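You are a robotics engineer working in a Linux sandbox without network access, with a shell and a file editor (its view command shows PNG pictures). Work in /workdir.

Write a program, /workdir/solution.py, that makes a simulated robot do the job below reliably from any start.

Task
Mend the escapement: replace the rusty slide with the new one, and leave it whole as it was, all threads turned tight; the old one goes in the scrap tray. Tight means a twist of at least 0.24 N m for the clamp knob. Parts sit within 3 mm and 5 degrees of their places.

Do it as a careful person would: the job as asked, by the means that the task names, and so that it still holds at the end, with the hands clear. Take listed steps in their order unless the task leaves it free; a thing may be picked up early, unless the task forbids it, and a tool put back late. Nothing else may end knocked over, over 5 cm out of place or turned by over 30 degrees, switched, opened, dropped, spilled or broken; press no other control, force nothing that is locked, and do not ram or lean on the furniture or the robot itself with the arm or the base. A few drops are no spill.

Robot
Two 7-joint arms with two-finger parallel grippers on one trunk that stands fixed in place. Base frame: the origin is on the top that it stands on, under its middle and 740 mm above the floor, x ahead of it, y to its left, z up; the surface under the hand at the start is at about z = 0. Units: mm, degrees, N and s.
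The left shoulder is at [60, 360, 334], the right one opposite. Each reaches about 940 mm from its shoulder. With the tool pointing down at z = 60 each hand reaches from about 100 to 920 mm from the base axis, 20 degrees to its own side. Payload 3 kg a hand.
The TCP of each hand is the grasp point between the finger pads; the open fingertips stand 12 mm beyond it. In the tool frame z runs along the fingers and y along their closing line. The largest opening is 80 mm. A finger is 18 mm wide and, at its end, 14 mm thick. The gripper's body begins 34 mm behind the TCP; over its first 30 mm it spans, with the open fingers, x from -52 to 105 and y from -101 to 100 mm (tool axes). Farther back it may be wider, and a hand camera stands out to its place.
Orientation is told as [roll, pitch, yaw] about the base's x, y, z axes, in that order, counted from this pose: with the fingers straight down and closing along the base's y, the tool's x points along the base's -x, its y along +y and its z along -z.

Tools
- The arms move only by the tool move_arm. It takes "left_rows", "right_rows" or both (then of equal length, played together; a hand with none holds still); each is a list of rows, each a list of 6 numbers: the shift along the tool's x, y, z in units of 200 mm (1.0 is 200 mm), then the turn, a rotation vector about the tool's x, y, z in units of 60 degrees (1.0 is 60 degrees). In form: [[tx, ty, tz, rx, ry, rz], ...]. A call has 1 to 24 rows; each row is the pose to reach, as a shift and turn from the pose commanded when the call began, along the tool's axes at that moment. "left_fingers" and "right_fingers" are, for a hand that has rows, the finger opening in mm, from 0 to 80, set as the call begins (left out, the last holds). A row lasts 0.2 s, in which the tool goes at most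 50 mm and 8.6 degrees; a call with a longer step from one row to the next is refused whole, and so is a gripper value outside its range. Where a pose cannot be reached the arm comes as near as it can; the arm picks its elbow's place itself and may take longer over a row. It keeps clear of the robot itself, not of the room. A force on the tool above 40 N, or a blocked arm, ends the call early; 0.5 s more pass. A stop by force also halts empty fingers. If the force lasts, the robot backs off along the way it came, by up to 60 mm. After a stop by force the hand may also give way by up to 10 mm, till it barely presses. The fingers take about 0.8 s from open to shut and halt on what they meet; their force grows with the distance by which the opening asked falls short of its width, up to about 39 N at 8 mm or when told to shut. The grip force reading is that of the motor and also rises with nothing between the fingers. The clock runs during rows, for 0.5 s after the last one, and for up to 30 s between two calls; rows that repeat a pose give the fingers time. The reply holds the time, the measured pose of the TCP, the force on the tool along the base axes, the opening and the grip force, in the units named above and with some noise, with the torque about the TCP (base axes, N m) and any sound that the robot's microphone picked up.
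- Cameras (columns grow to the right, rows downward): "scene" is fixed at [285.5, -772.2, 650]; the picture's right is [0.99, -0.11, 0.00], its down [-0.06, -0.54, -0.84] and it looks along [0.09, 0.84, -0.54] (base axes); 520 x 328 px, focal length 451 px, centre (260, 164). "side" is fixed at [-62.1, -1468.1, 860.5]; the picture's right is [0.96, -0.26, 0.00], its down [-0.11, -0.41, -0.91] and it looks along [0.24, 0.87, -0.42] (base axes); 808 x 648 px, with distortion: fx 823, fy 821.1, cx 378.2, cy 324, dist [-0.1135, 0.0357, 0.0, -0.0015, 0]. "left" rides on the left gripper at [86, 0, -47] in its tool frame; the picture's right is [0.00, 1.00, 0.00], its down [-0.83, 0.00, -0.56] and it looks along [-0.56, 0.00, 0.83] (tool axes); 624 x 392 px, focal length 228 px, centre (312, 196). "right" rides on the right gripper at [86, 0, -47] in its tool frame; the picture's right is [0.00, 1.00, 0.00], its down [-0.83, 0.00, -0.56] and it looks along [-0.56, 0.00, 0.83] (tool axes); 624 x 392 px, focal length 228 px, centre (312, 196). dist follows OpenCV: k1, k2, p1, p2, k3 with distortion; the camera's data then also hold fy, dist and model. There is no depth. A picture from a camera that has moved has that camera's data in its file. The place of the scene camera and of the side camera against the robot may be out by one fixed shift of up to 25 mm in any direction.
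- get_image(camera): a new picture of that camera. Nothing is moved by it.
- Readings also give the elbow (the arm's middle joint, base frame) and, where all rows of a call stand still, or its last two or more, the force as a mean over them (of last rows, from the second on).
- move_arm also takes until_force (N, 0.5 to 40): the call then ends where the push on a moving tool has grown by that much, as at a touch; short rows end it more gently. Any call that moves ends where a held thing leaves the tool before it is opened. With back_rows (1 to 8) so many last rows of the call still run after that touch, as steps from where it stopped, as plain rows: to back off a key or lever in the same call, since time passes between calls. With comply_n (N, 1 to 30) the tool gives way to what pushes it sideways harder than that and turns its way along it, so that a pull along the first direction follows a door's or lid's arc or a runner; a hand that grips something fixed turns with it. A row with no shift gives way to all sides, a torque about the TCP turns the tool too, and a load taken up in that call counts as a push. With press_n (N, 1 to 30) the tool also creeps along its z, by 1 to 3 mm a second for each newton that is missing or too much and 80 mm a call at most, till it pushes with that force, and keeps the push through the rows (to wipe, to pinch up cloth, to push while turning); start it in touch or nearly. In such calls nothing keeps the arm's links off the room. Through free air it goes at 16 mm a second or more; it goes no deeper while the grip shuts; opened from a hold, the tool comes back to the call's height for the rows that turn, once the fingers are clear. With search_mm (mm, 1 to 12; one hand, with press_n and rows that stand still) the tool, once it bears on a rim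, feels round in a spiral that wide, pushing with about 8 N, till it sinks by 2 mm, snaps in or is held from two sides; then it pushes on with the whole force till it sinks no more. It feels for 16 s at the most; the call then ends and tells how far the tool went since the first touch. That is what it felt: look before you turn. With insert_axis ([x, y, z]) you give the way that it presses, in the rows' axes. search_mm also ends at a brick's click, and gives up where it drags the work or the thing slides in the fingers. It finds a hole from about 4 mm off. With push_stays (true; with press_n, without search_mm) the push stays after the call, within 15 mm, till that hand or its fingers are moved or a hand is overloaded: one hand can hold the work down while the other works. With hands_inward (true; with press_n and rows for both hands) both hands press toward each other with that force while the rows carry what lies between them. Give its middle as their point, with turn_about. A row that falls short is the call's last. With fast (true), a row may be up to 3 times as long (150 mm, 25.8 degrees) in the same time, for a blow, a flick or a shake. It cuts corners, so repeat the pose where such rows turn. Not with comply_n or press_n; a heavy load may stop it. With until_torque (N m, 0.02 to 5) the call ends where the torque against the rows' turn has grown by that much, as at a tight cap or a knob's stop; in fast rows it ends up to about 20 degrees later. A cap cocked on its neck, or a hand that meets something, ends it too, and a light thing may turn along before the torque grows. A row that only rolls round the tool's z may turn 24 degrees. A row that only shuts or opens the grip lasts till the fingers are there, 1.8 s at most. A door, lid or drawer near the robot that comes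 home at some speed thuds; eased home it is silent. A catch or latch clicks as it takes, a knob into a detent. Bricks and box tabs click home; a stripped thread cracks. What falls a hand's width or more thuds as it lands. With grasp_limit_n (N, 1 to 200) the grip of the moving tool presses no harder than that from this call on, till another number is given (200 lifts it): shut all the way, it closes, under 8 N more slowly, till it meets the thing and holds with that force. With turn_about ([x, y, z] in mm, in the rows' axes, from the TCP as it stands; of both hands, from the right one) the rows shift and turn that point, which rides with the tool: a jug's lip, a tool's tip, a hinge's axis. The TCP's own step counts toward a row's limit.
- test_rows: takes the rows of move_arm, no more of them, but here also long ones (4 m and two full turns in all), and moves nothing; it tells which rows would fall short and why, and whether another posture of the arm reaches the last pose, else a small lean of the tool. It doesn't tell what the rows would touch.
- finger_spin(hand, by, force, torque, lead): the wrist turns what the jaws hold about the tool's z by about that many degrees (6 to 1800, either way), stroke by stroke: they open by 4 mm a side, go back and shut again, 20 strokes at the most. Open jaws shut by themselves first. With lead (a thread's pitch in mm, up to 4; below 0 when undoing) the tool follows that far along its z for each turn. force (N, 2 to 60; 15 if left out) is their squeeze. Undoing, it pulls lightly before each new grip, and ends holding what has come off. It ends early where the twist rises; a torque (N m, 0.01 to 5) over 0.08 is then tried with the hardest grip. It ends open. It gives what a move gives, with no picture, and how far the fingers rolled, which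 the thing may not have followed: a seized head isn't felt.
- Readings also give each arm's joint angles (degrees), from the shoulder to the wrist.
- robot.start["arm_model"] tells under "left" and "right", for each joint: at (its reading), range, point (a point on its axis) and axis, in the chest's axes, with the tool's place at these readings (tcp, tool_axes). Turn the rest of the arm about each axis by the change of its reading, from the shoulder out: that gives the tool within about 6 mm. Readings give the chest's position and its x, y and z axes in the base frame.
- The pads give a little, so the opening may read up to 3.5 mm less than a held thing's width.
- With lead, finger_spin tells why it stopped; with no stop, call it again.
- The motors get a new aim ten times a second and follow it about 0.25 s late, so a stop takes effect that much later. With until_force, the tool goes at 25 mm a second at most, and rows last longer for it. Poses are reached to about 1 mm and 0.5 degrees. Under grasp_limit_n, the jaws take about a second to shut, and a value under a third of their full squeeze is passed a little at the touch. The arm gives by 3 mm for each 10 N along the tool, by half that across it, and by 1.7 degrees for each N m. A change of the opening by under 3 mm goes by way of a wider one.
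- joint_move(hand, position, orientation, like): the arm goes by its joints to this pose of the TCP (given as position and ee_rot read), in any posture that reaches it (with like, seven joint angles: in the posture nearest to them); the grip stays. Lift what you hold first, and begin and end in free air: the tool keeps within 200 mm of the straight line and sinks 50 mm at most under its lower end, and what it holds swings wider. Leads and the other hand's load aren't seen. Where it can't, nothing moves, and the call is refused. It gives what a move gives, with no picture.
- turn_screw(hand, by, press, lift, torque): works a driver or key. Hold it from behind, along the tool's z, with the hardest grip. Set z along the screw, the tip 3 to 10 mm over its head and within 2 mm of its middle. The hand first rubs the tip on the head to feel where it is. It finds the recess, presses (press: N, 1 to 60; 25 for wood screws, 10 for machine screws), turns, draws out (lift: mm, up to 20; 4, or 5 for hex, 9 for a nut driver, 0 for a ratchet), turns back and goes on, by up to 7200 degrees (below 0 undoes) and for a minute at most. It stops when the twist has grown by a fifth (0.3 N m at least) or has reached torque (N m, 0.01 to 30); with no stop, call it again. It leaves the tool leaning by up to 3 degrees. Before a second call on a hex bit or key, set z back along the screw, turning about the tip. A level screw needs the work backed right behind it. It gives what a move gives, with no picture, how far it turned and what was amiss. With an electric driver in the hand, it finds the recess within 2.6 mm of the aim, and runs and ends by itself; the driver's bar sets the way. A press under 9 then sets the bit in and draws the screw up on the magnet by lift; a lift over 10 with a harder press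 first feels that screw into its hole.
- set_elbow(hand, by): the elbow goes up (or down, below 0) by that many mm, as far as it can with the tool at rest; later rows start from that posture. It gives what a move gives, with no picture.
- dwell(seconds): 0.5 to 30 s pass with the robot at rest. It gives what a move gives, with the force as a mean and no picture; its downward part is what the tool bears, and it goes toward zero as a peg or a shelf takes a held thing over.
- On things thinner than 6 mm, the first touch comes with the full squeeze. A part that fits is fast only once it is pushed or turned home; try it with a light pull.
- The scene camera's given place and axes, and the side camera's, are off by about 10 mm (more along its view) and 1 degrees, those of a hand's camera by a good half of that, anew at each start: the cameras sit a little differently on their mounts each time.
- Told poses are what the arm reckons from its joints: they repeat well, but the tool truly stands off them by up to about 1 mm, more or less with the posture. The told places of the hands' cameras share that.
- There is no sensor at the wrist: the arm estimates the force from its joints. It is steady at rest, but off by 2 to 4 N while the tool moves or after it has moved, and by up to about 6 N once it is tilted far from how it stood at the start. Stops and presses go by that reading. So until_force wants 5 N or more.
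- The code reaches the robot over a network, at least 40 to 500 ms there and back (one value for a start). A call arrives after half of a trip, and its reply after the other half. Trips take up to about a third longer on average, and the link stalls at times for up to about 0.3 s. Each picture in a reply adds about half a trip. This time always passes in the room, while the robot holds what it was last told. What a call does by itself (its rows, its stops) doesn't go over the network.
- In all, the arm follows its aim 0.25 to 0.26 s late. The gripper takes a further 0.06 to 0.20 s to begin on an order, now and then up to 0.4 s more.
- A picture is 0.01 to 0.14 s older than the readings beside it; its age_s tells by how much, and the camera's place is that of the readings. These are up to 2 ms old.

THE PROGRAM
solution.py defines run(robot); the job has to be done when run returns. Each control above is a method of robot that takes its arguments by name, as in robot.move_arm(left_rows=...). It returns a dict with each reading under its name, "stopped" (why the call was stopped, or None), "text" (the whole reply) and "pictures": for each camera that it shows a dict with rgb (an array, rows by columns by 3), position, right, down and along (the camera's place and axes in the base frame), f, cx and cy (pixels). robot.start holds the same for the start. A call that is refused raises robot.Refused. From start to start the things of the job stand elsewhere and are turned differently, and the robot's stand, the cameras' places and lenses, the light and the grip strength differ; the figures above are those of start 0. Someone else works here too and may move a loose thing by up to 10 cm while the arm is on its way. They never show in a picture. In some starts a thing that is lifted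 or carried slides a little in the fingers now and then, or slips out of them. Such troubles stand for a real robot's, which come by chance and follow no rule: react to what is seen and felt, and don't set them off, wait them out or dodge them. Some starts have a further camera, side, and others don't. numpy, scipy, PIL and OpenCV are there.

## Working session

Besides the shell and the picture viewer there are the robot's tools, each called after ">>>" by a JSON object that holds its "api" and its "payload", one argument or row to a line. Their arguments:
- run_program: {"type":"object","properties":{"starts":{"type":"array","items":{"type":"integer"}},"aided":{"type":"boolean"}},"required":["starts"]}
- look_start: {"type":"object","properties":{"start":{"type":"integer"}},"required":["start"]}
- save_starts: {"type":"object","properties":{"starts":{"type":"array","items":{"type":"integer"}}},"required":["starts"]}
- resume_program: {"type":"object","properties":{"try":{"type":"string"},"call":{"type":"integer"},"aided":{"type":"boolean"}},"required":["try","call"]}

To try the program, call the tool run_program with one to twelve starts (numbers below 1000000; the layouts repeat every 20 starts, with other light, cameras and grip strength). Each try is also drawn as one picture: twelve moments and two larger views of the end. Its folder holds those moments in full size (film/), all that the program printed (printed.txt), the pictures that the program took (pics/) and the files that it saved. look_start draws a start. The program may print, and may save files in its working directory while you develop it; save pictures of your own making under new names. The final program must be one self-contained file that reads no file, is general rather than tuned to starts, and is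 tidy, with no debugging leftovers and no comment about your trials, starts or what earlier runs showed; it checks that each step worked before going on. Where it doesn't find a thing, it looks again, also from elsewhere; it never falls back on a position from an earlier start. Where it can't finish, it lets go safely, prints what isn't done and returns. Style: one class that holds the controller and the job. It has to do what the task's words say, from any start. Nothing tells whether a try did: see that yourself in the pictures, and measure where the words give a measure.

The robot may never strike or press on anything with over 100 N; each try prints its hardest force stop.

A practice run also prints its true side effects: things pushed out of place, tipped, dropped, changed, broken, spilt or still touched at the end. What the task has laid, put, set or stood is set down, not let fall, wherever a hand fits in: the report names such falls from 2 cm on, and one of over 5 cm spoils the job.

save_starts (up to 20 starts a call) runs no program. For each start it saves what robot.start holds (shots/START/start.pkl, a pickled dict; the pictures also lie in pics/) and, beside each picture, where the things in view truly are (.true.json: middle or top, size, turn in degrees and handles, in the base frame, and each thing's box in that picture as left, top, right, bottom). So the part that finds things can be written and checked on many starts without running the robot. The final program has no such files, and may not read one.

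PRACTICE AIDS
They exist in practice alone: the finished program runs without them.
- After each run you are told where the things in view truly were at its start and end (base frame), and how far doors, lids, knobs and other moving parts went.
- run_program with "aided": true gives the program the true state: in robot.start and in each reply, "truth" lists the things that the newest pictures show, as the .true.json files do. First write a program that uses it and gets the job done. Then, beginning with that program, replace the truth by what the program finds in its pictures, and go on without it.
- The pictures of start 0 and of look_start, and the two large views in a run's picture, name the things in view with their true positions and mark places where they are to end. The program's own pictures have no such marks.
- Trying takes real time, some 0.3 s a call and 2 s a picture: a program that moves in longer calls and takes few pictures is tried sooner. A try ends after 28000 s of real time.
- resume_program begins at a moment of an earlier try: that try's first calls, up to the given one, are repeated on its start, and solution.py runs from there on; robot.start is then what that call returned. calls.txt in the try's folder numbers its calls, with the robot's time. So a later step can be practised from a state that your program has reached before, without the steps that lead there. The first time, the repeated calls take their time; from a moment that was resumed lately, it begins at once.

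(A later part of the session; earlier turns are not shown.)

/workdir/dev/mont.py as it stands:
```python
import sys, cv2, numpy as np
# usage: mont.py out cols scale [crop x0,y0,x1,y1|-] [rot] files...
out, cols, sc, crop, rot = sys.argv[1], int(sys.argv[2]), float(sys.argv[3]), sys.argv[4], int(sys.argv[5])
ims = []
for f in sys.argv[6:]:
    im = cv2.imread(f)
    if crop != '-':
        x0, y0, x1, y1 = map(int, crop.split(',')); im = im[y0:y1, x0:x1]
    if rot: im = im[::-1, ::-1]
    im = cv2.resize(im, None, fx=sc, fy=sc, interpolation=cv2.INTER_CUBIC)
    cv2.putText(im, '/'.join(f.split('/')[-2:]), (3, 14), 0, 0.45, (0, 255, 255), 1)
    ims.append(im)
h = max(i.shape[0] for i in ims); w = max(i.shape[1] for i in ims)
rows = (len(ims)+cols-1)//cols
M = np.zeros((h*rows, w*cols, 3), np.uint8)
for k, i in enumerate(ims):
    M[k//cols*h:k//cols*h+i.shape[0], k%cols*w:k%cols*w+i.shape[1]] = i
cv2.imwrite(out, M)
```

>>> {"api": "run_program", "payload": {
  "starts": [14,21,22,29,32,36,38,39],
  "aided": true
}}

```text
start 14: the program ran to its end; ended at 61 s after 38 calls; force stops 0; side effects: none; picture: runs/012_start14/film.png
truly, at the start (base frame, mm): new slide middle [226.0, -318.0, 10.0], turned -179.0 degrees; cover plate middle [240.0, -120.0, 68.0], turned -90.0 degrees; clamp knob middle [240.0, -120.0, 87.0], turned -90.0 degrees; scrap tray top [210.0, 160.0, 4.0], turned -90.0 degrees; leaflet middle [509.0, 152.0, 133.0], turned -104.0 degrees
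truly, at the end (base frame, mm): new slide middle [226.0, -318.0, 10.0], turned -179.0 degrees; cover plate middle [240.0, -120.0, 68.0], turned -90.0 degrees; clamp knob middle [240.0, -120.0, 87.0], turned -90.0 degrees; scrap tray top [210.0, 160.0, 4.0], turned -90.0 degrees
J right [24.7, -42.9, 43.8, 173.1, 39.1, 47.9, 31.2] [-119.9, -380.1, 605.9] [0.3 0.  0.4]
J right [14.1, -20.4, 50.9, 172.2, 38.0, 25.9, 28.1] [-14.8, -312.9, 648.0] [-0.9 -0.2 -0.2]
J right [27.1, -16.8, 33.5, 172.9, 23.7, 23.3, -52.2] [17.1, -331.1, 656.1] [0.7 0.7 0. ]
J right [34.1, -16.1, 24.9, 173.8, 19.5, 21.7, -139.2] [27.0, -340.0, 658.2] [-0.3 -0.5 -0.6]
J right [1.8, -33.1, 66.1, 173.5, 57.2, 36.5, -77.6] [-87.0, -289.3, 617.0] [0.2 0.3 0.5]
J elbow 30.6 [1.8, -33.1, 66.1, 173.5, 57.2, 36.4, -77.7] [-87.0, -289.3, 617.0] 0]]
head pan, tilt: [-16.8, 59.2]
J left [13.6, 8.9, 58.7, 136.1, -11.6, 39.6, 80.9] [132.0, 269.9, 640.0] [-0.1 -0.2  0.4]
J left [21.0, 21.3, 46.5, 133.6, -27.9, 34.8, 89.1] [194.9, 244.0, 607.9] [ 0.1 -0.2  0.4]
J left [6.7, 30.4, 60.7, 132.3, -43.3, 40.3, 9.5] [245.2, 265.8, 585.9] [ 0.2 -0.2  0.1]
J left [-2.7, 43.9, 71.3, 130.6, -58.6, 50.2, -70.9] [302.1, 292.9, 542.9] [-0.1  0.1  0. ]
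J left [-0.2, 27.5, 64.8, 137.9, -42.9, 37.7, 8.0] [238.0, 286.0, 597.8] [ 0.  -0.1 -0.1]

start 21: the program ran to its end; ended at 68 s after 38 calls; force stops 0; side effects: none; picture: runs/012_start21/film.png
truly, at the start (base frame, mm): new slide middle [280.0, -323.0, 10.0], turned 171.0 degrees; cover plate middle [290.0, -120.0, 68.0], turned -90.0 degrees; clamp knob middle [290.0, -120.0, 87.0], turned -90.0 degrees; scrap tray top [260.0, 160.0, 4.0], turned -90.0 degrees; leaflet middle [542.0, 139.0, 133.0], turned -100.0 degrees; scrap tray middle [260.0, 160.0, 15.0], turned -90.0 degrees
truly, at the end (base frame, mm): new slide middle [280.0, -323.0, 10.0], turned 171.0 degrees; cover plate middle [290.0, -120.0, 68.0], turned -90.0 degrees; clamp knob middle [290.0, -120.0, 87.0], turned -90.0 degrees; scrap tray top [260.0, 160.0, 4.0], turned -90.0 degrees
J right [19.8, -32.6, 37.2, 168.9, 28.7, 42.0, 30.1] [-64.9, -351.9, 636.1] [ 0.8 -0.1  0.8]
J right [9.7, -12.3, 42.7, 167.7, 21.7, 22.9, 31.5] [41.9, -306.1, 656.1] [-1.2  0.6 -0.2]
J right [24.2, -10.7, 25.4, 168.3, 13.3, 21.7, -53.1] [58.8, -322.0, 657.8] [ 0.3 -0.6  0. ]
J right [36.6, -9.9, 11.1, 168.3, 4.3, 21.6, -135.4] [70.9, -332.1, 658.9] [-0.2  0.1  0.1]
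J right [22.3, -13.9, 24.8, 171.6, 16.5, 22.0, -58.9] [43.9, -328.9, 658.9] [ 0.4  0.1 -0.4]
J elbow 33.1 [22.3, -13.9, 24.8, 171.6, 16.5, 22.0, -58.9] [43.9, -328.9, 658.9] 0]]
head pan, tilt: [-16.7, 66.9]
J left [23.9, 9.8, 43.5, 132.7, -10.6, 40.3, 74.6] [139.9, 262.0, 635.2] [-0.3 -0.3  0. ]
J left [27.0, 21.0, 36.2, 130.4, -21.6, 34.4, 79.2] [194.1, 236.8, 605.0] [ 0.1  0.5 -0.2]
J left [11.7, 27.6, 51.4, 128.9, -35.4, 38.8, -1.1] [235.0, 258.0, 590.1] [ 0.3 -0.5 -0.5]
J left [-0.4, 38.4, 64.5, 127.5, -50.8, 46.5, -80.5] [284.9, 286.8, 559.0] [-0.3  0.   0.6]
J left [6.6, 23.5, 53.7, 134.9, -33.6, 35.3, -3.8] [222.0, 273.8, 604.0] [ 0.4  0.5 -0.2]

start 22: the program ran to its end; ended at 56 s after 36 calls; force stops 0; side effects: none; picture: runs/012_start22/film.png
truly, at the start (base frame, mm): new slide middle [475.0, -187.0, 10.0], turned 31.0 degrees; cover plate middle [340.0, -70.0, 68.0], turned -90.0 degrees; clamp knob middle [340.0, -70.0, 87.0], turned -90.0 degrees; scrap tray top [310.0, 210.0, 4.0], turned -90.0 degrees; leaflet middle [528.0, 249.0, 133.0], turned -90.0 degrees; scrap tray middle [310.0, 210.0, 15.0], turned -90.0 degrees
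truly, at the end (base frame, mm): new slide middle [475.0, -187.0, 10.0], turned 31.0 degrees; cover plate middle [340.0, -70.0, 68.0], turned -90.0 degrees; clamp knob middle [340.0, -70.0, 87.0], turned -90.0 degrees; scrap tray top [310.0, 210.0, 4.0], turned -90.0 degrees
J right [19.2, -16.2, 32.2, 157.9, 14.8, 36.9, 38.4] [26.0, -325.1, 657.0] [ 0.3 -0.4  0.1]
J right [12.2, 0.3, 33.7, 155.9, -1.2, 23.6, 47.0] [119.1, -300.2, 650.1] [ 0.2 -0.2  0. ]
J right [12.4, 0.4, 33.4, 155.8, 0.1, 23.8, -44.3] [120.0, -300.0, 650.0] [ 0.3 -0.1 -0.3]
J right [12.7, 0.2, 33.3, 155.9, -1.1, 23.9, -132.0] [118.1, -299.9, 649.9] [-0.2  0.2  0.4]
J right [10.7, -3.1, 33.2, 159.6, 4.6, 23.1, -50.5] [102.1, -306.1, 652.8] [-0.2 -0.1  0.2]
J elbow 27.6 [10.7, -3.1, 33.1, 159.6, 4.6, 23.1, -50.5] [102.1, -306.1, 652.8] 0]]
head pan, tilt: [5.9, 62.2]
J left [8.3, 6.2, 51.3, 137.1, -7.6, 39.2, 65.3] [135.1, 283.9, 643.0] [ 0.  -0.1  0.1]
J left [13.3, 19.5, 41.8, 134.2, -23.8, 33.4, 73.7] [206.2, 269.0, 612.0] [-0.1  0.6  0.3]
J left [-3.1, 27.9, 57.9, 132.7, -39.6, 38.4, -5.6] [250.0, 300.0, 593.0] [-0.3 -0.3  0.5]
J left [-13.3, 40.4, 69.0, 130.7, -55.0, 47.7, -85.3] [298.9, 336.9, 555.0] [ 0.5  0.3 -0.2]
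J left [-9.0, 24.8, 60.7, 137.6, -38.2, 35.9, -8.1] [238.1, 315.0, 604.1] [-0.3 -0.6 -0.3]

start 29: the program ran to its end; ended at 53 s after 36 calls; force stops 0; side effects: none; picture: runs/012_start29/film.png
truly, at the start (base frame, mm): new slide middle [478.0, 17.0, 10.0], turned 80.0 degrees; cover plate middle [290.0, 30.0, 68.0], turned -90.0 degrees; clamp knob middle [290.0, 30.0, 87.0], turned -90.0 degrees; scrap tray top [260.0, 310.0, 4.0], turned -90.0 degrees; leaflet middle [546.0, 322.0, 133.0], turned -73.0 degrees; scrap tray middle [260.0, 310.0, 15.0], turned -90.0 degrees
truly, at the end (base frame, mm): new slide middle [478.0, 17.0, 10.0], turned 80.0 degrees; cover plate middle [290.0, 30.0, 68.0], turned -90.0 degrees; clamp knob middle [290.0, 30.0, 87.0], turned -90.0 degrees; scrap tray top [260.0, 310.0, 4.0], turned -90.0 degrees; leaflet middle [546.0, 322.0, 133.0], turned -73.0 degrees
J right [38.6, -5.4, 24.5, 148.1, 4.3, 37.0, 59.3] [73.9, -305.0, 656.1] [0.1 0.2 0.6]
J right [36.2, 7.2, 22.3, 146.6, -6.4, 26.8, 64.1] [135.0, -267.0, 637.9] [ 0.5 -0.5  0.2]
J right [26.2, 8.1, 31.8, 146.5, -9.4, 26.8, -23.8] [143.1, -271.0, 636.9] [ 0.7 -0.4 -0.5]
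J right [19.3, 8.8, 38.5, 146.4, -12.1, 27.2, -110.6] [149.0, -273.9, 636.1] [-0.3  0.5 -0.3]
J right [26.0, 3.9, 30.6, 151.3, -5.3, 25.4, -28.7] [125.0, -282.0, 644.0] [ 0.  -0.1  0.5]
J elbow 26.0 [26.0, 3.9, 30.6, 151.3, -5.3, 25.4, -28.7] [125.0, -282.0, 644.0] 0]]
J left [9.9, -20.7, 52.6, 156.6, 26.7, 39.3, 39.4] [-15.1, 306.9, 647.1] [ 0.1 -0.5  0.4]
J left [-7.0, 0.2, 62.1, 156.1, -0.1, 23.8, 55.3] [108.1, 292.0, 650.0] [-0.5 -0.2  0.3]
J left [-5.8, 0.4, 60.7, 156.1, -0.6, 23.6, -34.6] [110.0, 293.1, 650.0] [ 0.   0.2 -0.5]
J left [-5.0, 0.5, 59.9, 155.7, -0.9, 24.2, -123.4] [110.0, 293.1, 650.0] [ 0.5 -0.9  0.3]
J left [-6.2, -6.4, 61.9, 160.3, 13.8, 23.1, -47.1] [70.9, 288.0, 651.7] [0.  0.7 0. ]

start 32: the program ran to its end; ended at 56 s after 38 calls; force stops 0; side effects: none; picture: runs/012_start32/film.png
truly, at the start (base frame, mm): new slide middle [188.0, -239.0, 10.0], turned 158.0 degrees; cover plate middle [240.0, 30.0, 68.0], turned -90.0 degrees; clamp knob middle [240.0, 30.0, 87.0], turned -90.0 degrees; scrap tray top [210.0, 310.0, 4.0], turned -90.0 degrees; leaflet middle [483.0, 292.0, 133.0], turned -81.0 degrees
truly, at the end (base frame, mm): new slide middle [188.0, -239.0, 10.0], turned 158.0 degrees; cover plate middle [240.0, 30.0, 68.0], turned -90.0 degrees; clamp knob middle [240.0, 30.0, 87.0], turned -90.0 degrees; scrap tray top [210.0, 310.0, 4.0], turned -90.0 degrees
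J right [24.1, -11.6, 46.3, 151.7, 14.8, 37.3, 58.2] [29.0, -309.0, 655.0] [-0.2 -0.2 -0.2]
J right [17.0, 5.5, 46.6, 150.8, -9.8, 25.8, 72.3] [125.1, -277.1, 642.8] [ 0.5 -0.4  0.4]
J right [4.1, 7.6, 58.6, 150.7, -15.1, 25.9, -13.8] [139.0, -284.0, 641.0] [ 0.   0.1 -0.3]
J right [-13.0, 16.1, 73.3, 149.3, -32.4, 30.0, -90.6] [186.1, -308.1, 631.0] [-0.4  0.3  0.7]
J right [-8.1, 0.9, 71.0, 155.8, -2.3, 24.0, -25.0] [102.9, -286.9, 650.0] [ 0.6 -0.1 -0.3]
J elbow 26.8 [-8.1, 0.9, 71.0, 155.8, -2.3, 24.0, -25.1] [102.9, -286.9, 650.0] 0]]
head pan, tilt: [-5.6, 71.2]
J left [8.8, -33.6, 63.0, 159.0, 43.2, 46.8, 34.8] [-93.1, 309.1, 618.1] [-1.3 -0.7  0.7]
J left [-15.3, -16.6, 84.5, 158.5, 36.7, 28.1, 35.7] [2.0, 259.0, 639.2] [ 0.5 -0.9 -0.4]
J left [1.2, -7.2, 63.9, 160.4, 16.4, 23.5, -40.2] [55.1, 286.0, 652.1] [0.1 0.2 0.2]
J left [14.8, -5.2, 48.8, 160.5, 10.4, 23.2, -125.2] [69.0, 292.9, 654.0] [0.  0.1 0.7]
J left [3.3, -13.1, 62.9, 164.1, 29.1, 24.7, -51.2] [21.2, 289.1, 650.0] [ 0.3  0.  -0.4]

start 36: the program ran to its end; ended at 63 s after 38 calls; force stops 0; side effects: none; picture: runs/012_start36/film.png
truly, at the start (base frame, mm): new slide middle [417.0, -81.0, 10.0], turned -63.0 degrees; cover plate middle [290.0, -120.0, 68.0], turned -90.0 degrees; clamp knob middle [290.0, -120.0, 87.0], turned -90.0 degrees; rusty slide middle [290.0, -120.0, 52.0], turned -90.0 degrees; scrap tray top [260.0, 160.0, 4.0], turned -90.0 degrees; leaflet middle [483.0, 236.0, 133.0], turned -92.0 degrees; scrap tray middle [260.0, 160.0, 15.0], turned -90.0 degrees
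truly, at the end (base frame, mm): new slide middle [417.0, -81.0, 10.0], turned -63.0 degrees; cover plate middle [290.0, -120.0, 68.0], turned -90.0 degrees; clamp knob middle [290.0, -120.0, 87.0], turned -90.0 degrees; rusty slide middle [290.0, -120.0, 52.0], turned -90.0 degrees; scrap tray top [260.0, 160.0, 4.0], turned -90.0 degrees; scrap tray middle [260.0, 160.0, 15.0], turned -90.0 degrees; leaflet middle [483.0, 236.0, 133.0], turned -92.0 degrees
J right [25.1, -30.9, 30.6, 169.4, 23.6, 40.4, 33.6] [-48.9, -365.1, 642.0] [ 0.7 -0.8  0.4]
J right [16.4, -11.3, 34.6, 167.9, 16.5, 22.3, 35.2] [52.2, -313.8, 657.0] [ 0.   1.  -0.1]
J right [30.1, -10.2, 18.6, 168.3, 9.4, 21.6, -50.3] [64.9, -326.9, 659.1] [ 0.1 -0.4 -0.4]
J right [42.2, -9.8, 4.6, 168.5, 1.7, 21.1, -133.8] [76.0, -336.9, 659.1] [-0.3 -0.2 -0.3]
J right [28.8, -13.6, 16.9, 171.9, 10.4, 21.4, -54.6] [51.0, -338.1, 659.9] [0.2 0.1 0.2]
J elbow 30.7 [28.8, -13.6, 16.9, 171.9, 10.4, 21.5, -54.6] [51.0, -338.1, 659.9] 0]]
head pan, tilt: [18.6, 59.7]
J left [19.5, 10.8, 47.9, 132.6, -12.2, 40.8, 76.2] [147.2, 264.9, 633.9] [-0.8  0.3 -0.9]
J left [23.7, 21.9, 39.4, 130.1, -24.3, 35.1, 81.4] [201.1, 241.0, 603.1] [-0.2 -0.6  0.6]
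J left [8.5, 29.4, 54.6, 128.9, -38.9, 39.6, 1.0] [245.1, 263.9, 586.1] [ 0.6 -0.1  0. ]
J left [-2.0, 41.2, 66.5, 127.0, -53.7, 48.7, -79.0] [296.0, 293.3, 550.0] [ 0.  -0.2  0. ]
J left [2.8, 26.1, 57.6, 134.5, -37.7, 37.0, -0.9] [235.0, 282.1, 598.0] [-0.4  0.1 -0.4]

start 38: the program ran to its end; ended at 59 s after 36 calls; force stops 0; side effects: none; picture: runs/012_start38/film.png
truly, at the start (base frame, mm): new slide middle [533.0, -27.0, 10.0], turned -96.0 degrees; cover plate middle [340.0, -20.0, 68.0], turned -90.0 degrees; clamp knob middle [340.0, -20.0, 87.0], turned -90.0 degrees; scrap tray top [310.0, 260.0, 4.0], turned -90.0 degrees; leaflet middle [541.0, 253.0, 133.0], turned -86.0 degrees; scrap tray middle [310.0, 260.0, 15.0], turned -90.0 degrees
truly, at the end (base frame, mm): new slide middle [533.0, -27.0, 10.0], turned -96.0 degrees; cover plate middle [340.0, -20.0, 68.0], turned -90.0 degrees; clamp knob middle [340.0, -20.0, 87.0], turned -90.0 degrees; scrap tray top [310.0, 260.0, 4.0], turned -90.0 degrees; leaflet middle [541.0, 253.0, 133.0], turned -86.0 degrees
J right [27.7, -8.3, 26.6, 151.1, 6.8, 36.6, 48.8] [67.0, -315.0, 656.9] [ 0.2 -0.1  0.1]
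J right [24.6, 5.7, 25.1, 149.0, -6.1, 26.0, 55.1] [141.8, -284.2, 641.1] [-0.3 -0.2 -0.5]
J right [16.5, 6.1, 32.8, 148.9, -7.4, 26.1, -34.4] [146.1, -288.0, 641.0] [ 0.  -0.4 -0.1]
J right [7.2, 7.0, 41.7, 148.7, -10.3, 26.5, -121.1] [152.0, -292.9, 640.1] [-0.3  0.   0.2]
J right [12.8, 2.6, 34.3, 153.2, -3.6, 24.5, -39.8] [129.9, -296.0, 647.0] [ 0.3 -0.3  0.4]
J elbow 29.4 [12.8, 2.6, 34.3, 153.2, -3.6, 24.5, -39.8] [129.9, -296.0, 647.0] 0]]
J left [4.5, -4.1, 52.6, 145.2, 6.0, 37.5, 52.3] [82.0, 292.0, 652.9] [-0.7 -0.3  0.7]
J left [5.7, 13.6, 45.6, 142.3, -20.1, 29.7, 68.0] [184.2, 288.0, 628.0] [-0.2 -0.1 -0.4]
J left [-11.5, 20.7, 61.4, 141.3, -34.5, 33.0, -12.0] [220.1, 319.2, 616.0] [ 0.  -0.4  0.3]
J left [-23.5, 35.5, 72.9, 138.9, -53.8, 43.3, -88.4] [278.2, 368.9, 577.0] [0.4 0.  0.1]
J left [-19.4, 17.6, 66.2, 145.9, -32.7, 30.8, -15.3] [204.9, 330.9, 625.1] [ 0.3  0.1 -0.5]

start 39: the program ran to its end; ended at 69 s after 38 calls; force stops 0; side effects: none; picture: runs/012_start39/film.png
truly, at the start (base frame, mm): new slide middle [136.0, -97.0, 10.0], turned 22.0 degrees; cover plate middle [290.0, -20.0, 68.0], turned -90.0 degrees; clamp knob middle [290.0, -20.0, 87.0], turned -90.0 degrees; scrap tray top [260.0, 260.0, 4.0], turned -90.0 degrees; leaflet middle [507.0, 389.0, 133.0], turned -86.0 degrees; scrap tray middle [260.0, 260.0, 15.0], turned -90.0 degrees
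truly, at the end (base frame, mm): new slide middle [136.0, -97.0, 10.0], turned 22.0 degrees; cover plate middle [290.0, -20.0, 68.0], turned -90.0 degrees; clamp knob middle [290.0, -20.0, 87.0], turned -90.0 degrees; rusty slide middle [290.0, -20.0, 52.0], turned -90.0 degrees; scrap tray top [260.0, 260.0, 4.0], turned -90.0 degrees; scrap tray middle [260.0, 260.0, 15.0], turned -90.0 degrees
J right [26.9, -14.4, 34.6, 155.8, 14.0, 37.1, 49.2] [26.9, -324.1, 656.9] [-0.7 -0.3  0.9]
J right [20.2, 1.7, 35.3, 154.4, -2.5, 24.2, 58.0] [115.0, -288.9, 647.8] [ 0.2  0.4 -0.1]
J right [17.8, 1.7, 37.5, 154.4, -2.1, 24.4, -32.7] [116.2, -289.1, 648.0] [ 0.3 -0.4 -0.6]
J right [15.5, 1.7, 39.9, 154.5, -2.4, 24.1, -121.3] [116.1, -289.9, 648.0] [ 0.1 -0.1 -0.1]
J right [15.2, -2.5, 39.0, 158.7, 4.0, 23.3, -39.8] [95.1, -296.9, 652.9] [0.6 0.4 0. ]
J elbow 33.4 [15.2, -2.5, 39.0, 158.7, 4.0, 23.3, -39.8] [95.1, -296.9, 652.9] 0]]
J left [4.1, -12.2, 60.0, 149.5, 17.8, 37.8, 49.5] [28.1, 291.0, 652.0] [-1.1 -1.1  0.7]
J left [-0.9, 11.2, 56.7, 147.4, -19.9, 28.1, 72.7] [167.0, 293.1, 634.9] [ 0.5 -0.8  0. ]
J left [-17.2, 20.8, 70.9, 146.1, -38.8, 32.7, -3.5] [215.0, 326.1, 620.0] [-0.1  0.4 -0.2]
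J left [-25.7, 37.6, 78.4, 143.8, -58.3, 44.4, -80.0] [281.0, 376.1, 574.1] [-0.1  0.6 -0.1]
J left [-27.3, 18.0, 78.0, 150.8, -36.7, 30.5, -7.0] [197.9, 341.0, 629.1] [ 0.  -0.4  0. ]
```

```bash
cd /workdir; ls runs
```

```text
002_start0
003_start0
004_start0
005_start0
006_start0
007_start0
008_start0
009_start0
010_start0
011_start0
012_start14
012_start21
012_start22
012_start29
012_start32
012_start36
012_start38
012_start39
```

```bash
cd /workdir; python3 dev/mont.py v/a.png 3 0.85 - 0 runs/012_start{14,21,22,29,32,36,38,39}/sv1.png runs/012_start{14,32,38}/left2.png runs/012_start39/ns1.png
```

```text
(no output)
```

View /workdir/v/a.png

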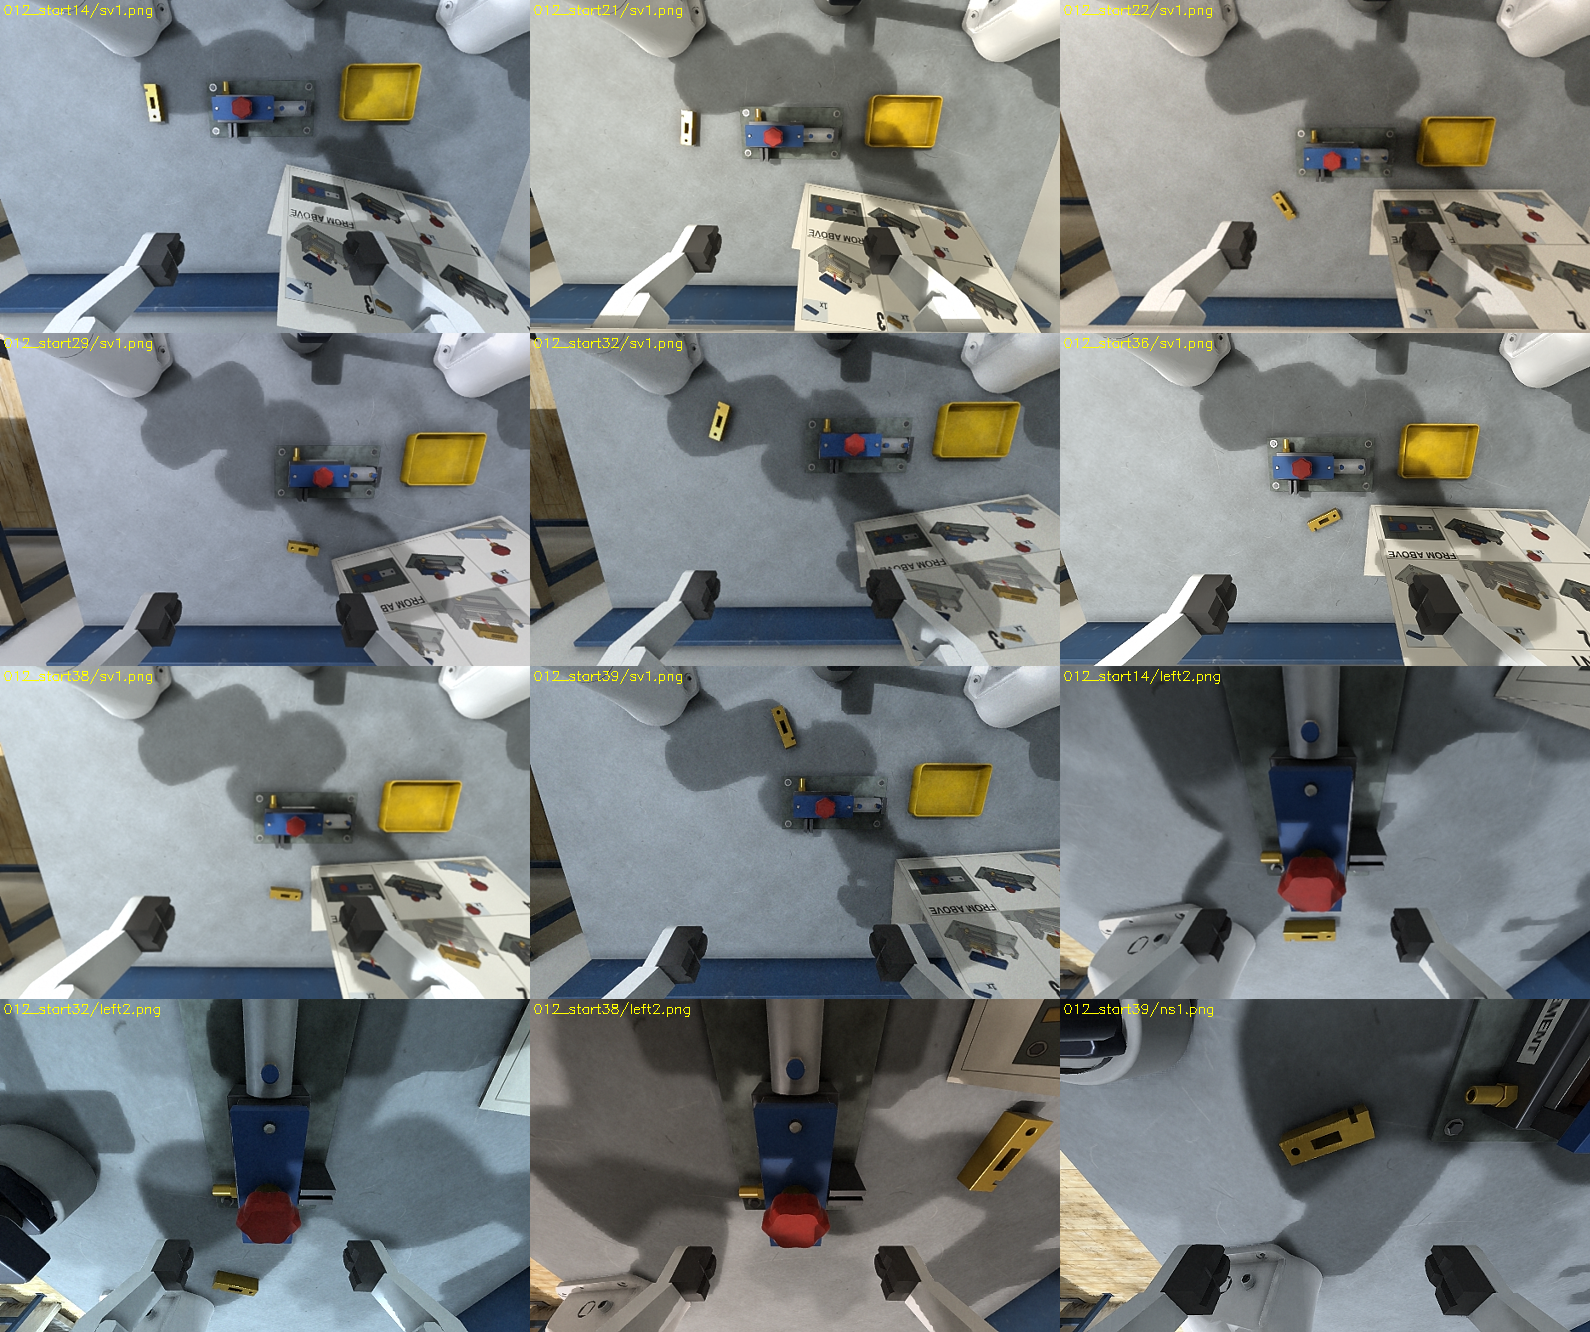

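```bash
cd /workdir && ls . dev runs && cat dev/base.py && cat dev/kin.py && cat dev/mont.py && cat dev/c1.py
```

```text
.:
dev
pics
runs
shots
solution.py
start0
v

dev:
base.py
c1.py
e1.py
e10.py
e2.py
e3.py
e4.py
e5.py
e6.py
e7.py
e8.py
e9.py
kin.py
mont.py

runs:
002_start0
003_start0
004_start0
005_start0
006_start0
007_start0
008_start0
009_start0
010_start0
011_start0
012_start14
012_start21
012_start22
012_start29
012_start32
012_start36
012_start38
012_start39
import numpy as np, cv2, json, pickle
from scipy.spatial.transform import Rotation as Rot
R0 = np.diag([-1.0, 1.0, -1.0])
def rpy(r, p, y):
    return Rot.from_euler('xyz', [r, p, y], degrees=True).as_matrix() @ R0
class B:
    def __init__(s, robot):
        s.r = robot; s.last = dict(robot.start); s.n = 0
    def upd(s, rep, show=False):
        s.last.update(rep); s.rep = rep
        if show: print(rep['text'])
        return rep
    def pose(s, h):
        return np.array(s.last[h+'_position'], float), rpy(*s.last[h+'_ee_rot'])
    def brief(s, h, tag=''):
        L = s.last
        print(tag, 't', L['t'], 'p', L[h+'_position'], 'r', L[h+'_ee_rot'], 'F', L[h+'_force'], 'T', L[h+'_ft_torque'], 'op', L[h+'_opening'], 'gf', L[h+'_gripper_force'], 'j', L[h+'_joint angles'], 'stop', s.rep.get('stopped'))
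    def move(s, h, p=None, R=None, f=None, step=40, rstep=8, hold=0, **kw):
        while True:
            p0, Rc = s.pose(h)
            pt = p0 if p is None else np.array(p, float)
            Rt = Rc if R is None else R
            d = Rc.T @ (pt - p0); w = Rot.from_matrix(Rc.T @ Rt).as_rotvec(degrees=True)
            n = max(1, int(np.ceil(max(np.linalg.norm(d)/step, np.linalg.norm(w)/rstep))))
            m = min(n, 24 - hold)
            rows = [list(np.r_[d/200, w/60]*(i+1)/n) for i in range(m)]
            if m == n: rows += [rows[-1]]*hold
            a = {h+'_rows': [[float(x) for x in r] for r in rows]}
            if f is not None: a[h+'_fingers'] = f
            rep = s.upd(s.r.move_arm(**a, **kw))
            if m == n or rep['stopped']: break
        s.brief(h, 'move')
        return rep
    def snap(s, cam, name):
        rep = s.r.get_image(camera=cam)
        pic = rep['pictures'][cam]
        cv2.imwrite(name+'.png', np.ascontiguousarray(pic['rgb'][:, :, ::-1]))
        pickle.dump({'pic': pic, 'last': {k: v for k, v in s.last.items() if k not in ('pictures',)}, 'truth': rep.get('truth')}, open(name+'.pkl', 'wb'))
        return pic
    def camat(s, h, cam_pos, R, **kw):
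        return s.move(h, np.array(cam_pos) - R @ np.array([86, 0, -47.]), R, **kw)
    def lookat(s, h, tgt, R, dist, **kw):
        al = R @ np.array([-0.56, 0, 0.83])
        return s.camat(h, np.array(tgt) - al*dist, R, **kw)
def tr(b, *names):
    for t in b.last.get('truth', []):
        if t['name'] in names: print('   ', t['name'], t['centre'], t['yaw'], t['tilt'], t['foot_top_z'])
def rows(b, h, rws, f=None, **kw):
    a = {h+'_rows': [[float(x[0])/200, float(x[1])/200, float(x[2])/200, float(x[3])/60, float(x[4])/60, float(x[5])/60] for x in rws]}
    if f is not None: a[h+'_fingers'] = f
    rep = b.upd(b.r.move_arm(**a, **kw)); b.brief(h, 'rows'); return rep
def roll(b, h, ang, dz=0, f=None, **kw):
    n = int(np.ceil(abs(ang)/23.9))
    return rows(b, h, [[0,0,dz*(i+1)/n,0,0,ang*(i+1)/n] for i in range(n)], f, **kw)
def down(b, h, dz, step=3, **kw):
    n = int(np.ceil(abs(dz)/step))
    return rows(b, h, [[0,0,dz*(i+1)/n,0,0,0] for i in range(n)], **kw)
def settle(b, h, p, R):
    for i in range(3):
        b.move(h, p, R, hold=1)
        if np.linalg.norm(b.pose(h)[0]-p) < 0.5: break
def _brief(s, h, tag=''):
    L = s.last; st = s.rep.get('stopped')
    print(tag, L['t'], L[h+'_position'], L[h+'_ee_rot'], 'F', L[h+'_force'], 'Tz', L[h+'_ft_torque'][2], 'op', L[h+'_opening'], L[h+'_gripper_force'], (st or '')[11:75], s.rep.get('sound', ''), [l for l in s.rep['text'].split('\n') if not l.startswith(('left', 'right', 'chest', 't:', 'stop'))] or '')
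B.brief = _brief
import numpy as np, pickle
from scipy.spatial.transform import Rotation as Rot
from scipy.optimize import least_squares
R0 = np.diag([-1.0, 1.0, -1.0])
def rpy(r, p, y): return Rot.from_euler('xyz', [r, p, y], degrees=True).as_matrix() @ R0
d = pickle.load(open('/workdir/shots/0/start.pkl', 'rb'))
def fk(h, q):
    m = d['arm_model'][h]; R = np.eye(3); t = np.zeros(3); pts = []
    for a, p, ax, qi in zip(m['at'], m['point'], m['axis'], q):
        p = np.array(p); pts.append(R @ p + t + [0, 0, 334])
        Ri = Rot.from_rotvec(np.array(ax)/np.linalg.norm(ax)*np.radians(qi-a)).as_matrix()
        t = t + R @ (p - Ri @ p); R = R @ Ri
    return R @ np.array(m['tcp']) + t + [0, 0, 334], R @ np.array(m['tool_axes']).T, pts
if __name__ == '__main__':
    np.set_printoptions(precision=1, suppress=True)
    for q in ([-87.7, 39.3, 120.7, 173.8, -53.3, 42.6, -97.9], [-19.3, -60.9, 96.8, 170.8, 91.3, 60.4, -8.4], [40.4, 49.6, 36.5, 105.5, -44.3, 40.3, 12.7], [-56.8, -22.5, 130.6, 153.0, 55.4, 20.7, -67.7]):
        p, R, pts = fk('right', q); print(p, Rot.from_matrix(R @ R0.T).as_euler('xyz', degrees=True), pts[3], pts[4])
import sys, cv2, numpy as np
# usage: mont.py out cols scale [crop x0,y0,x1,y1|-] [rot] files...
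out, cols, sc, crop, rot = sys.argv[1], int(sys.argv[2]), float(sys.argv[3]), sys.argv[4], int(sys.argv[5])
ims = []
for f in sys.argv[6:]:
    im = cv2.imread(f)
    if crop != '-':
        x0, y0, x1, y1 = map(int, crop.split(',')); im = im[y0:y1, x0:x1]
    if rot: im = im[::-1, ::-1]
    im = cv2.resize(im, None, fx=sc, fy=sc, interpolation=cv2.INTER_CUBIC)
    cv2.putText(im, '/'.join(f.split('/')[-2:]), (3, 14), 0, 0.45, (0, 255, 255), 1)
    ims.append(im)
h = max(i.shape[0] for i in ims); w = max(i.shape[1] for i in ims)
rows = (len(ims)+cols-1)//cols
M = np.zeros((h*rows, w*cols, 3), np.uint8)
for k, i in enumerate(ims):
    M[k//cols*h:k//cols*h+i.shape[0], k%cols*w:k%cols*w+i.shape[1]] = i
cv2.imwrite(out, M)
def run(robot):
    b = B(robot)
    T = {t['name']: t for t in robot.start['truth'] if 'centre' in t}
    pickle.dump({k: v for k, v in robot.start.items()}, open('start.pkl', 'wb'))
    p, R = b.pose('left'); b.move('left', [p[0], p[1], 440])
    b.move('left', [350, 500, 500], rpy(0,0,0))
    p, R = b.pose('right'); b.move('right', [p[0], p[1], 400])
    for i, y in enumerate((-200, -80, 40)):
        b.move('right', [320, y, 380], rpy(0,20,0), hold=2); b.snap('right', f'sv{i}')
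        T.update({t['name']: t for t in pickle.load(open(f'sv{i}.pkl','rb'))['truth'] if 'centre' in t})
    K = np.array(T['cover plate']['centre'][:2] + [0.])
    pickle.dump(T, open('truth.pkl', 'wb'))
    for h, y0, sg in (('right', 90, 1), ('left', -90, -1)):
        if h == 'left': b.move(h, K+[0,60,380], rpy(0,0,0))
        for i, (z, yaw, d) in enumerate(((190, 0, 30), (125, 0, 0), (125, 90, 0), (125, 179, 0), (125, 90, 30))):
            R = rpy(0,0,sg*yaw)
            b.move(h, K+[0,0,z]+R[:,0]*d, R, hold=2); print('J', h, b.last[h+'_joint angles'], b.last[h+'_elbow'], np.round(b.pose(h)[0]-(K+[0,0,z]+R[:,0]*d),1)); b.snap(h, f'{h}{i}')
        if h == 'right':
            rep = b.upd(robot.set_elbow(hand=h, by=100)); print('J elbow', rep['t'], rep[h+'_joint angles'], rep[h+'_elbow'], rep['text'].split('chest axes')[1][50:])
            b.move(h, K+[0,0,330], rpy(0,0,45))
            b.move(h, [430,-520,380], rpy(0,0,0))
    S = np.array(T['new slide']['centre'][:2] + [0.])
    b.move('left', K+[0,0,330], rpy(0,0,-90))
    b.move('left', S+[0,20,330], rpy(0,0,-90), hold=2); b.snap('left', 'ns0')
    if S[0] < 450:
        b.move('left', S+[0,0,130], rpy(0,0,-90), hold=2); b.snap('left', 'ns1')
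```

```bash
cd /workdir && ls runs/012_start14 runs/012_start14/pics | head -80; cat shots/0/pics/000_scene.true.json | head -150
```

```text
runs/012_start14:
calls.txt
film
film.png
left0.pkl
left0.png
left1.pkl
left1.png
left2.pkl
left2.png
left3.pkl
left3.png
left4.pkl
left4.png
ns0.pkl
ns0.png
ns1.pkl
ns1.png
pics
printed.txt
right0.pkl
right0.png
right1.pkl
right1.png
right2.pkl
right2.png
right3.pkl
right3.png
right4.pkl
right4.png
solution.py
start.pkl
sv0.pkl
sv0.png
sv1.pkl
sv1.png
sv2.pkl
sv2.png
truth.pkl

runs/012_start14/pics:
000_left.json
000_left.png
000_right.json
000_right.png
000_scene.json
000_scene.png
000_side.json
000_side.png
006_right.json
006_right.png
009_right.json
009_right.png
011_right.json
011_right.png
013_right.json
013_right.png
016_right.json
016_right.png
018_right.json
018_right.png
021_right.json
021_right.png
023_right.json
023_right.png
031_left.json
031_left.png
033_left.json
033_left.png
036_left.json
036_left.png
038_left.json
038_left.png
041_left.json
041_left.png
044_left.json
044_left.png
046_left.json
046_left.png
{"time_s": 0.0, "things": [{"name": "new slide", "centre": [241.0, -173.0, 10.0], "size": [76.0, 24.0, 20.0], "yaw": 3.0, "tilt": 0, "foot_top_z": [0.0, 20.0], "box": [184, 260, 226, 281]}, {"name": "cover plate", "centre": [240.0, -20.0, 68.0], "size": [116.0, 42.0, 10.0], "yaw": -90.0, "tilt": 0, "foot_top_z": [63.0, 73.0], "box": [192, 179, 213, 217]}, {"name": "clamp knob", "centre": [240.0, -20.0, 87.0], "size": [36.0, 36.0, 29.0], "yaw": -90.0, "tilt": 0, "foot_top_z": [72.0, 101.0], "box": [193, 180, 211, 198]}, {"name": "scrap tray", "top": [210.0, 260.0, 4.0], "size": [142.0, 102.0], "yaw": -90.0}, {"name": "leaflet", "centre": [447.0, 195.0, 133.0], "size": [420.0, 193.0, 265.0], "yaw": -74.0, "tilt":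 0, "foot_top_z": [0.0, 265.0], "box": [224, 38, 360, 221]}, {"name": "scrap tray", "centre": [210.0, 260.0, 15.0], "size": [150.0, 110.0, 30.0], "yaw": -90.0, "tilt": 0, "foot_top_z": [0.0, 30.0], "box": [171, 132, 215, 171]}]}
```

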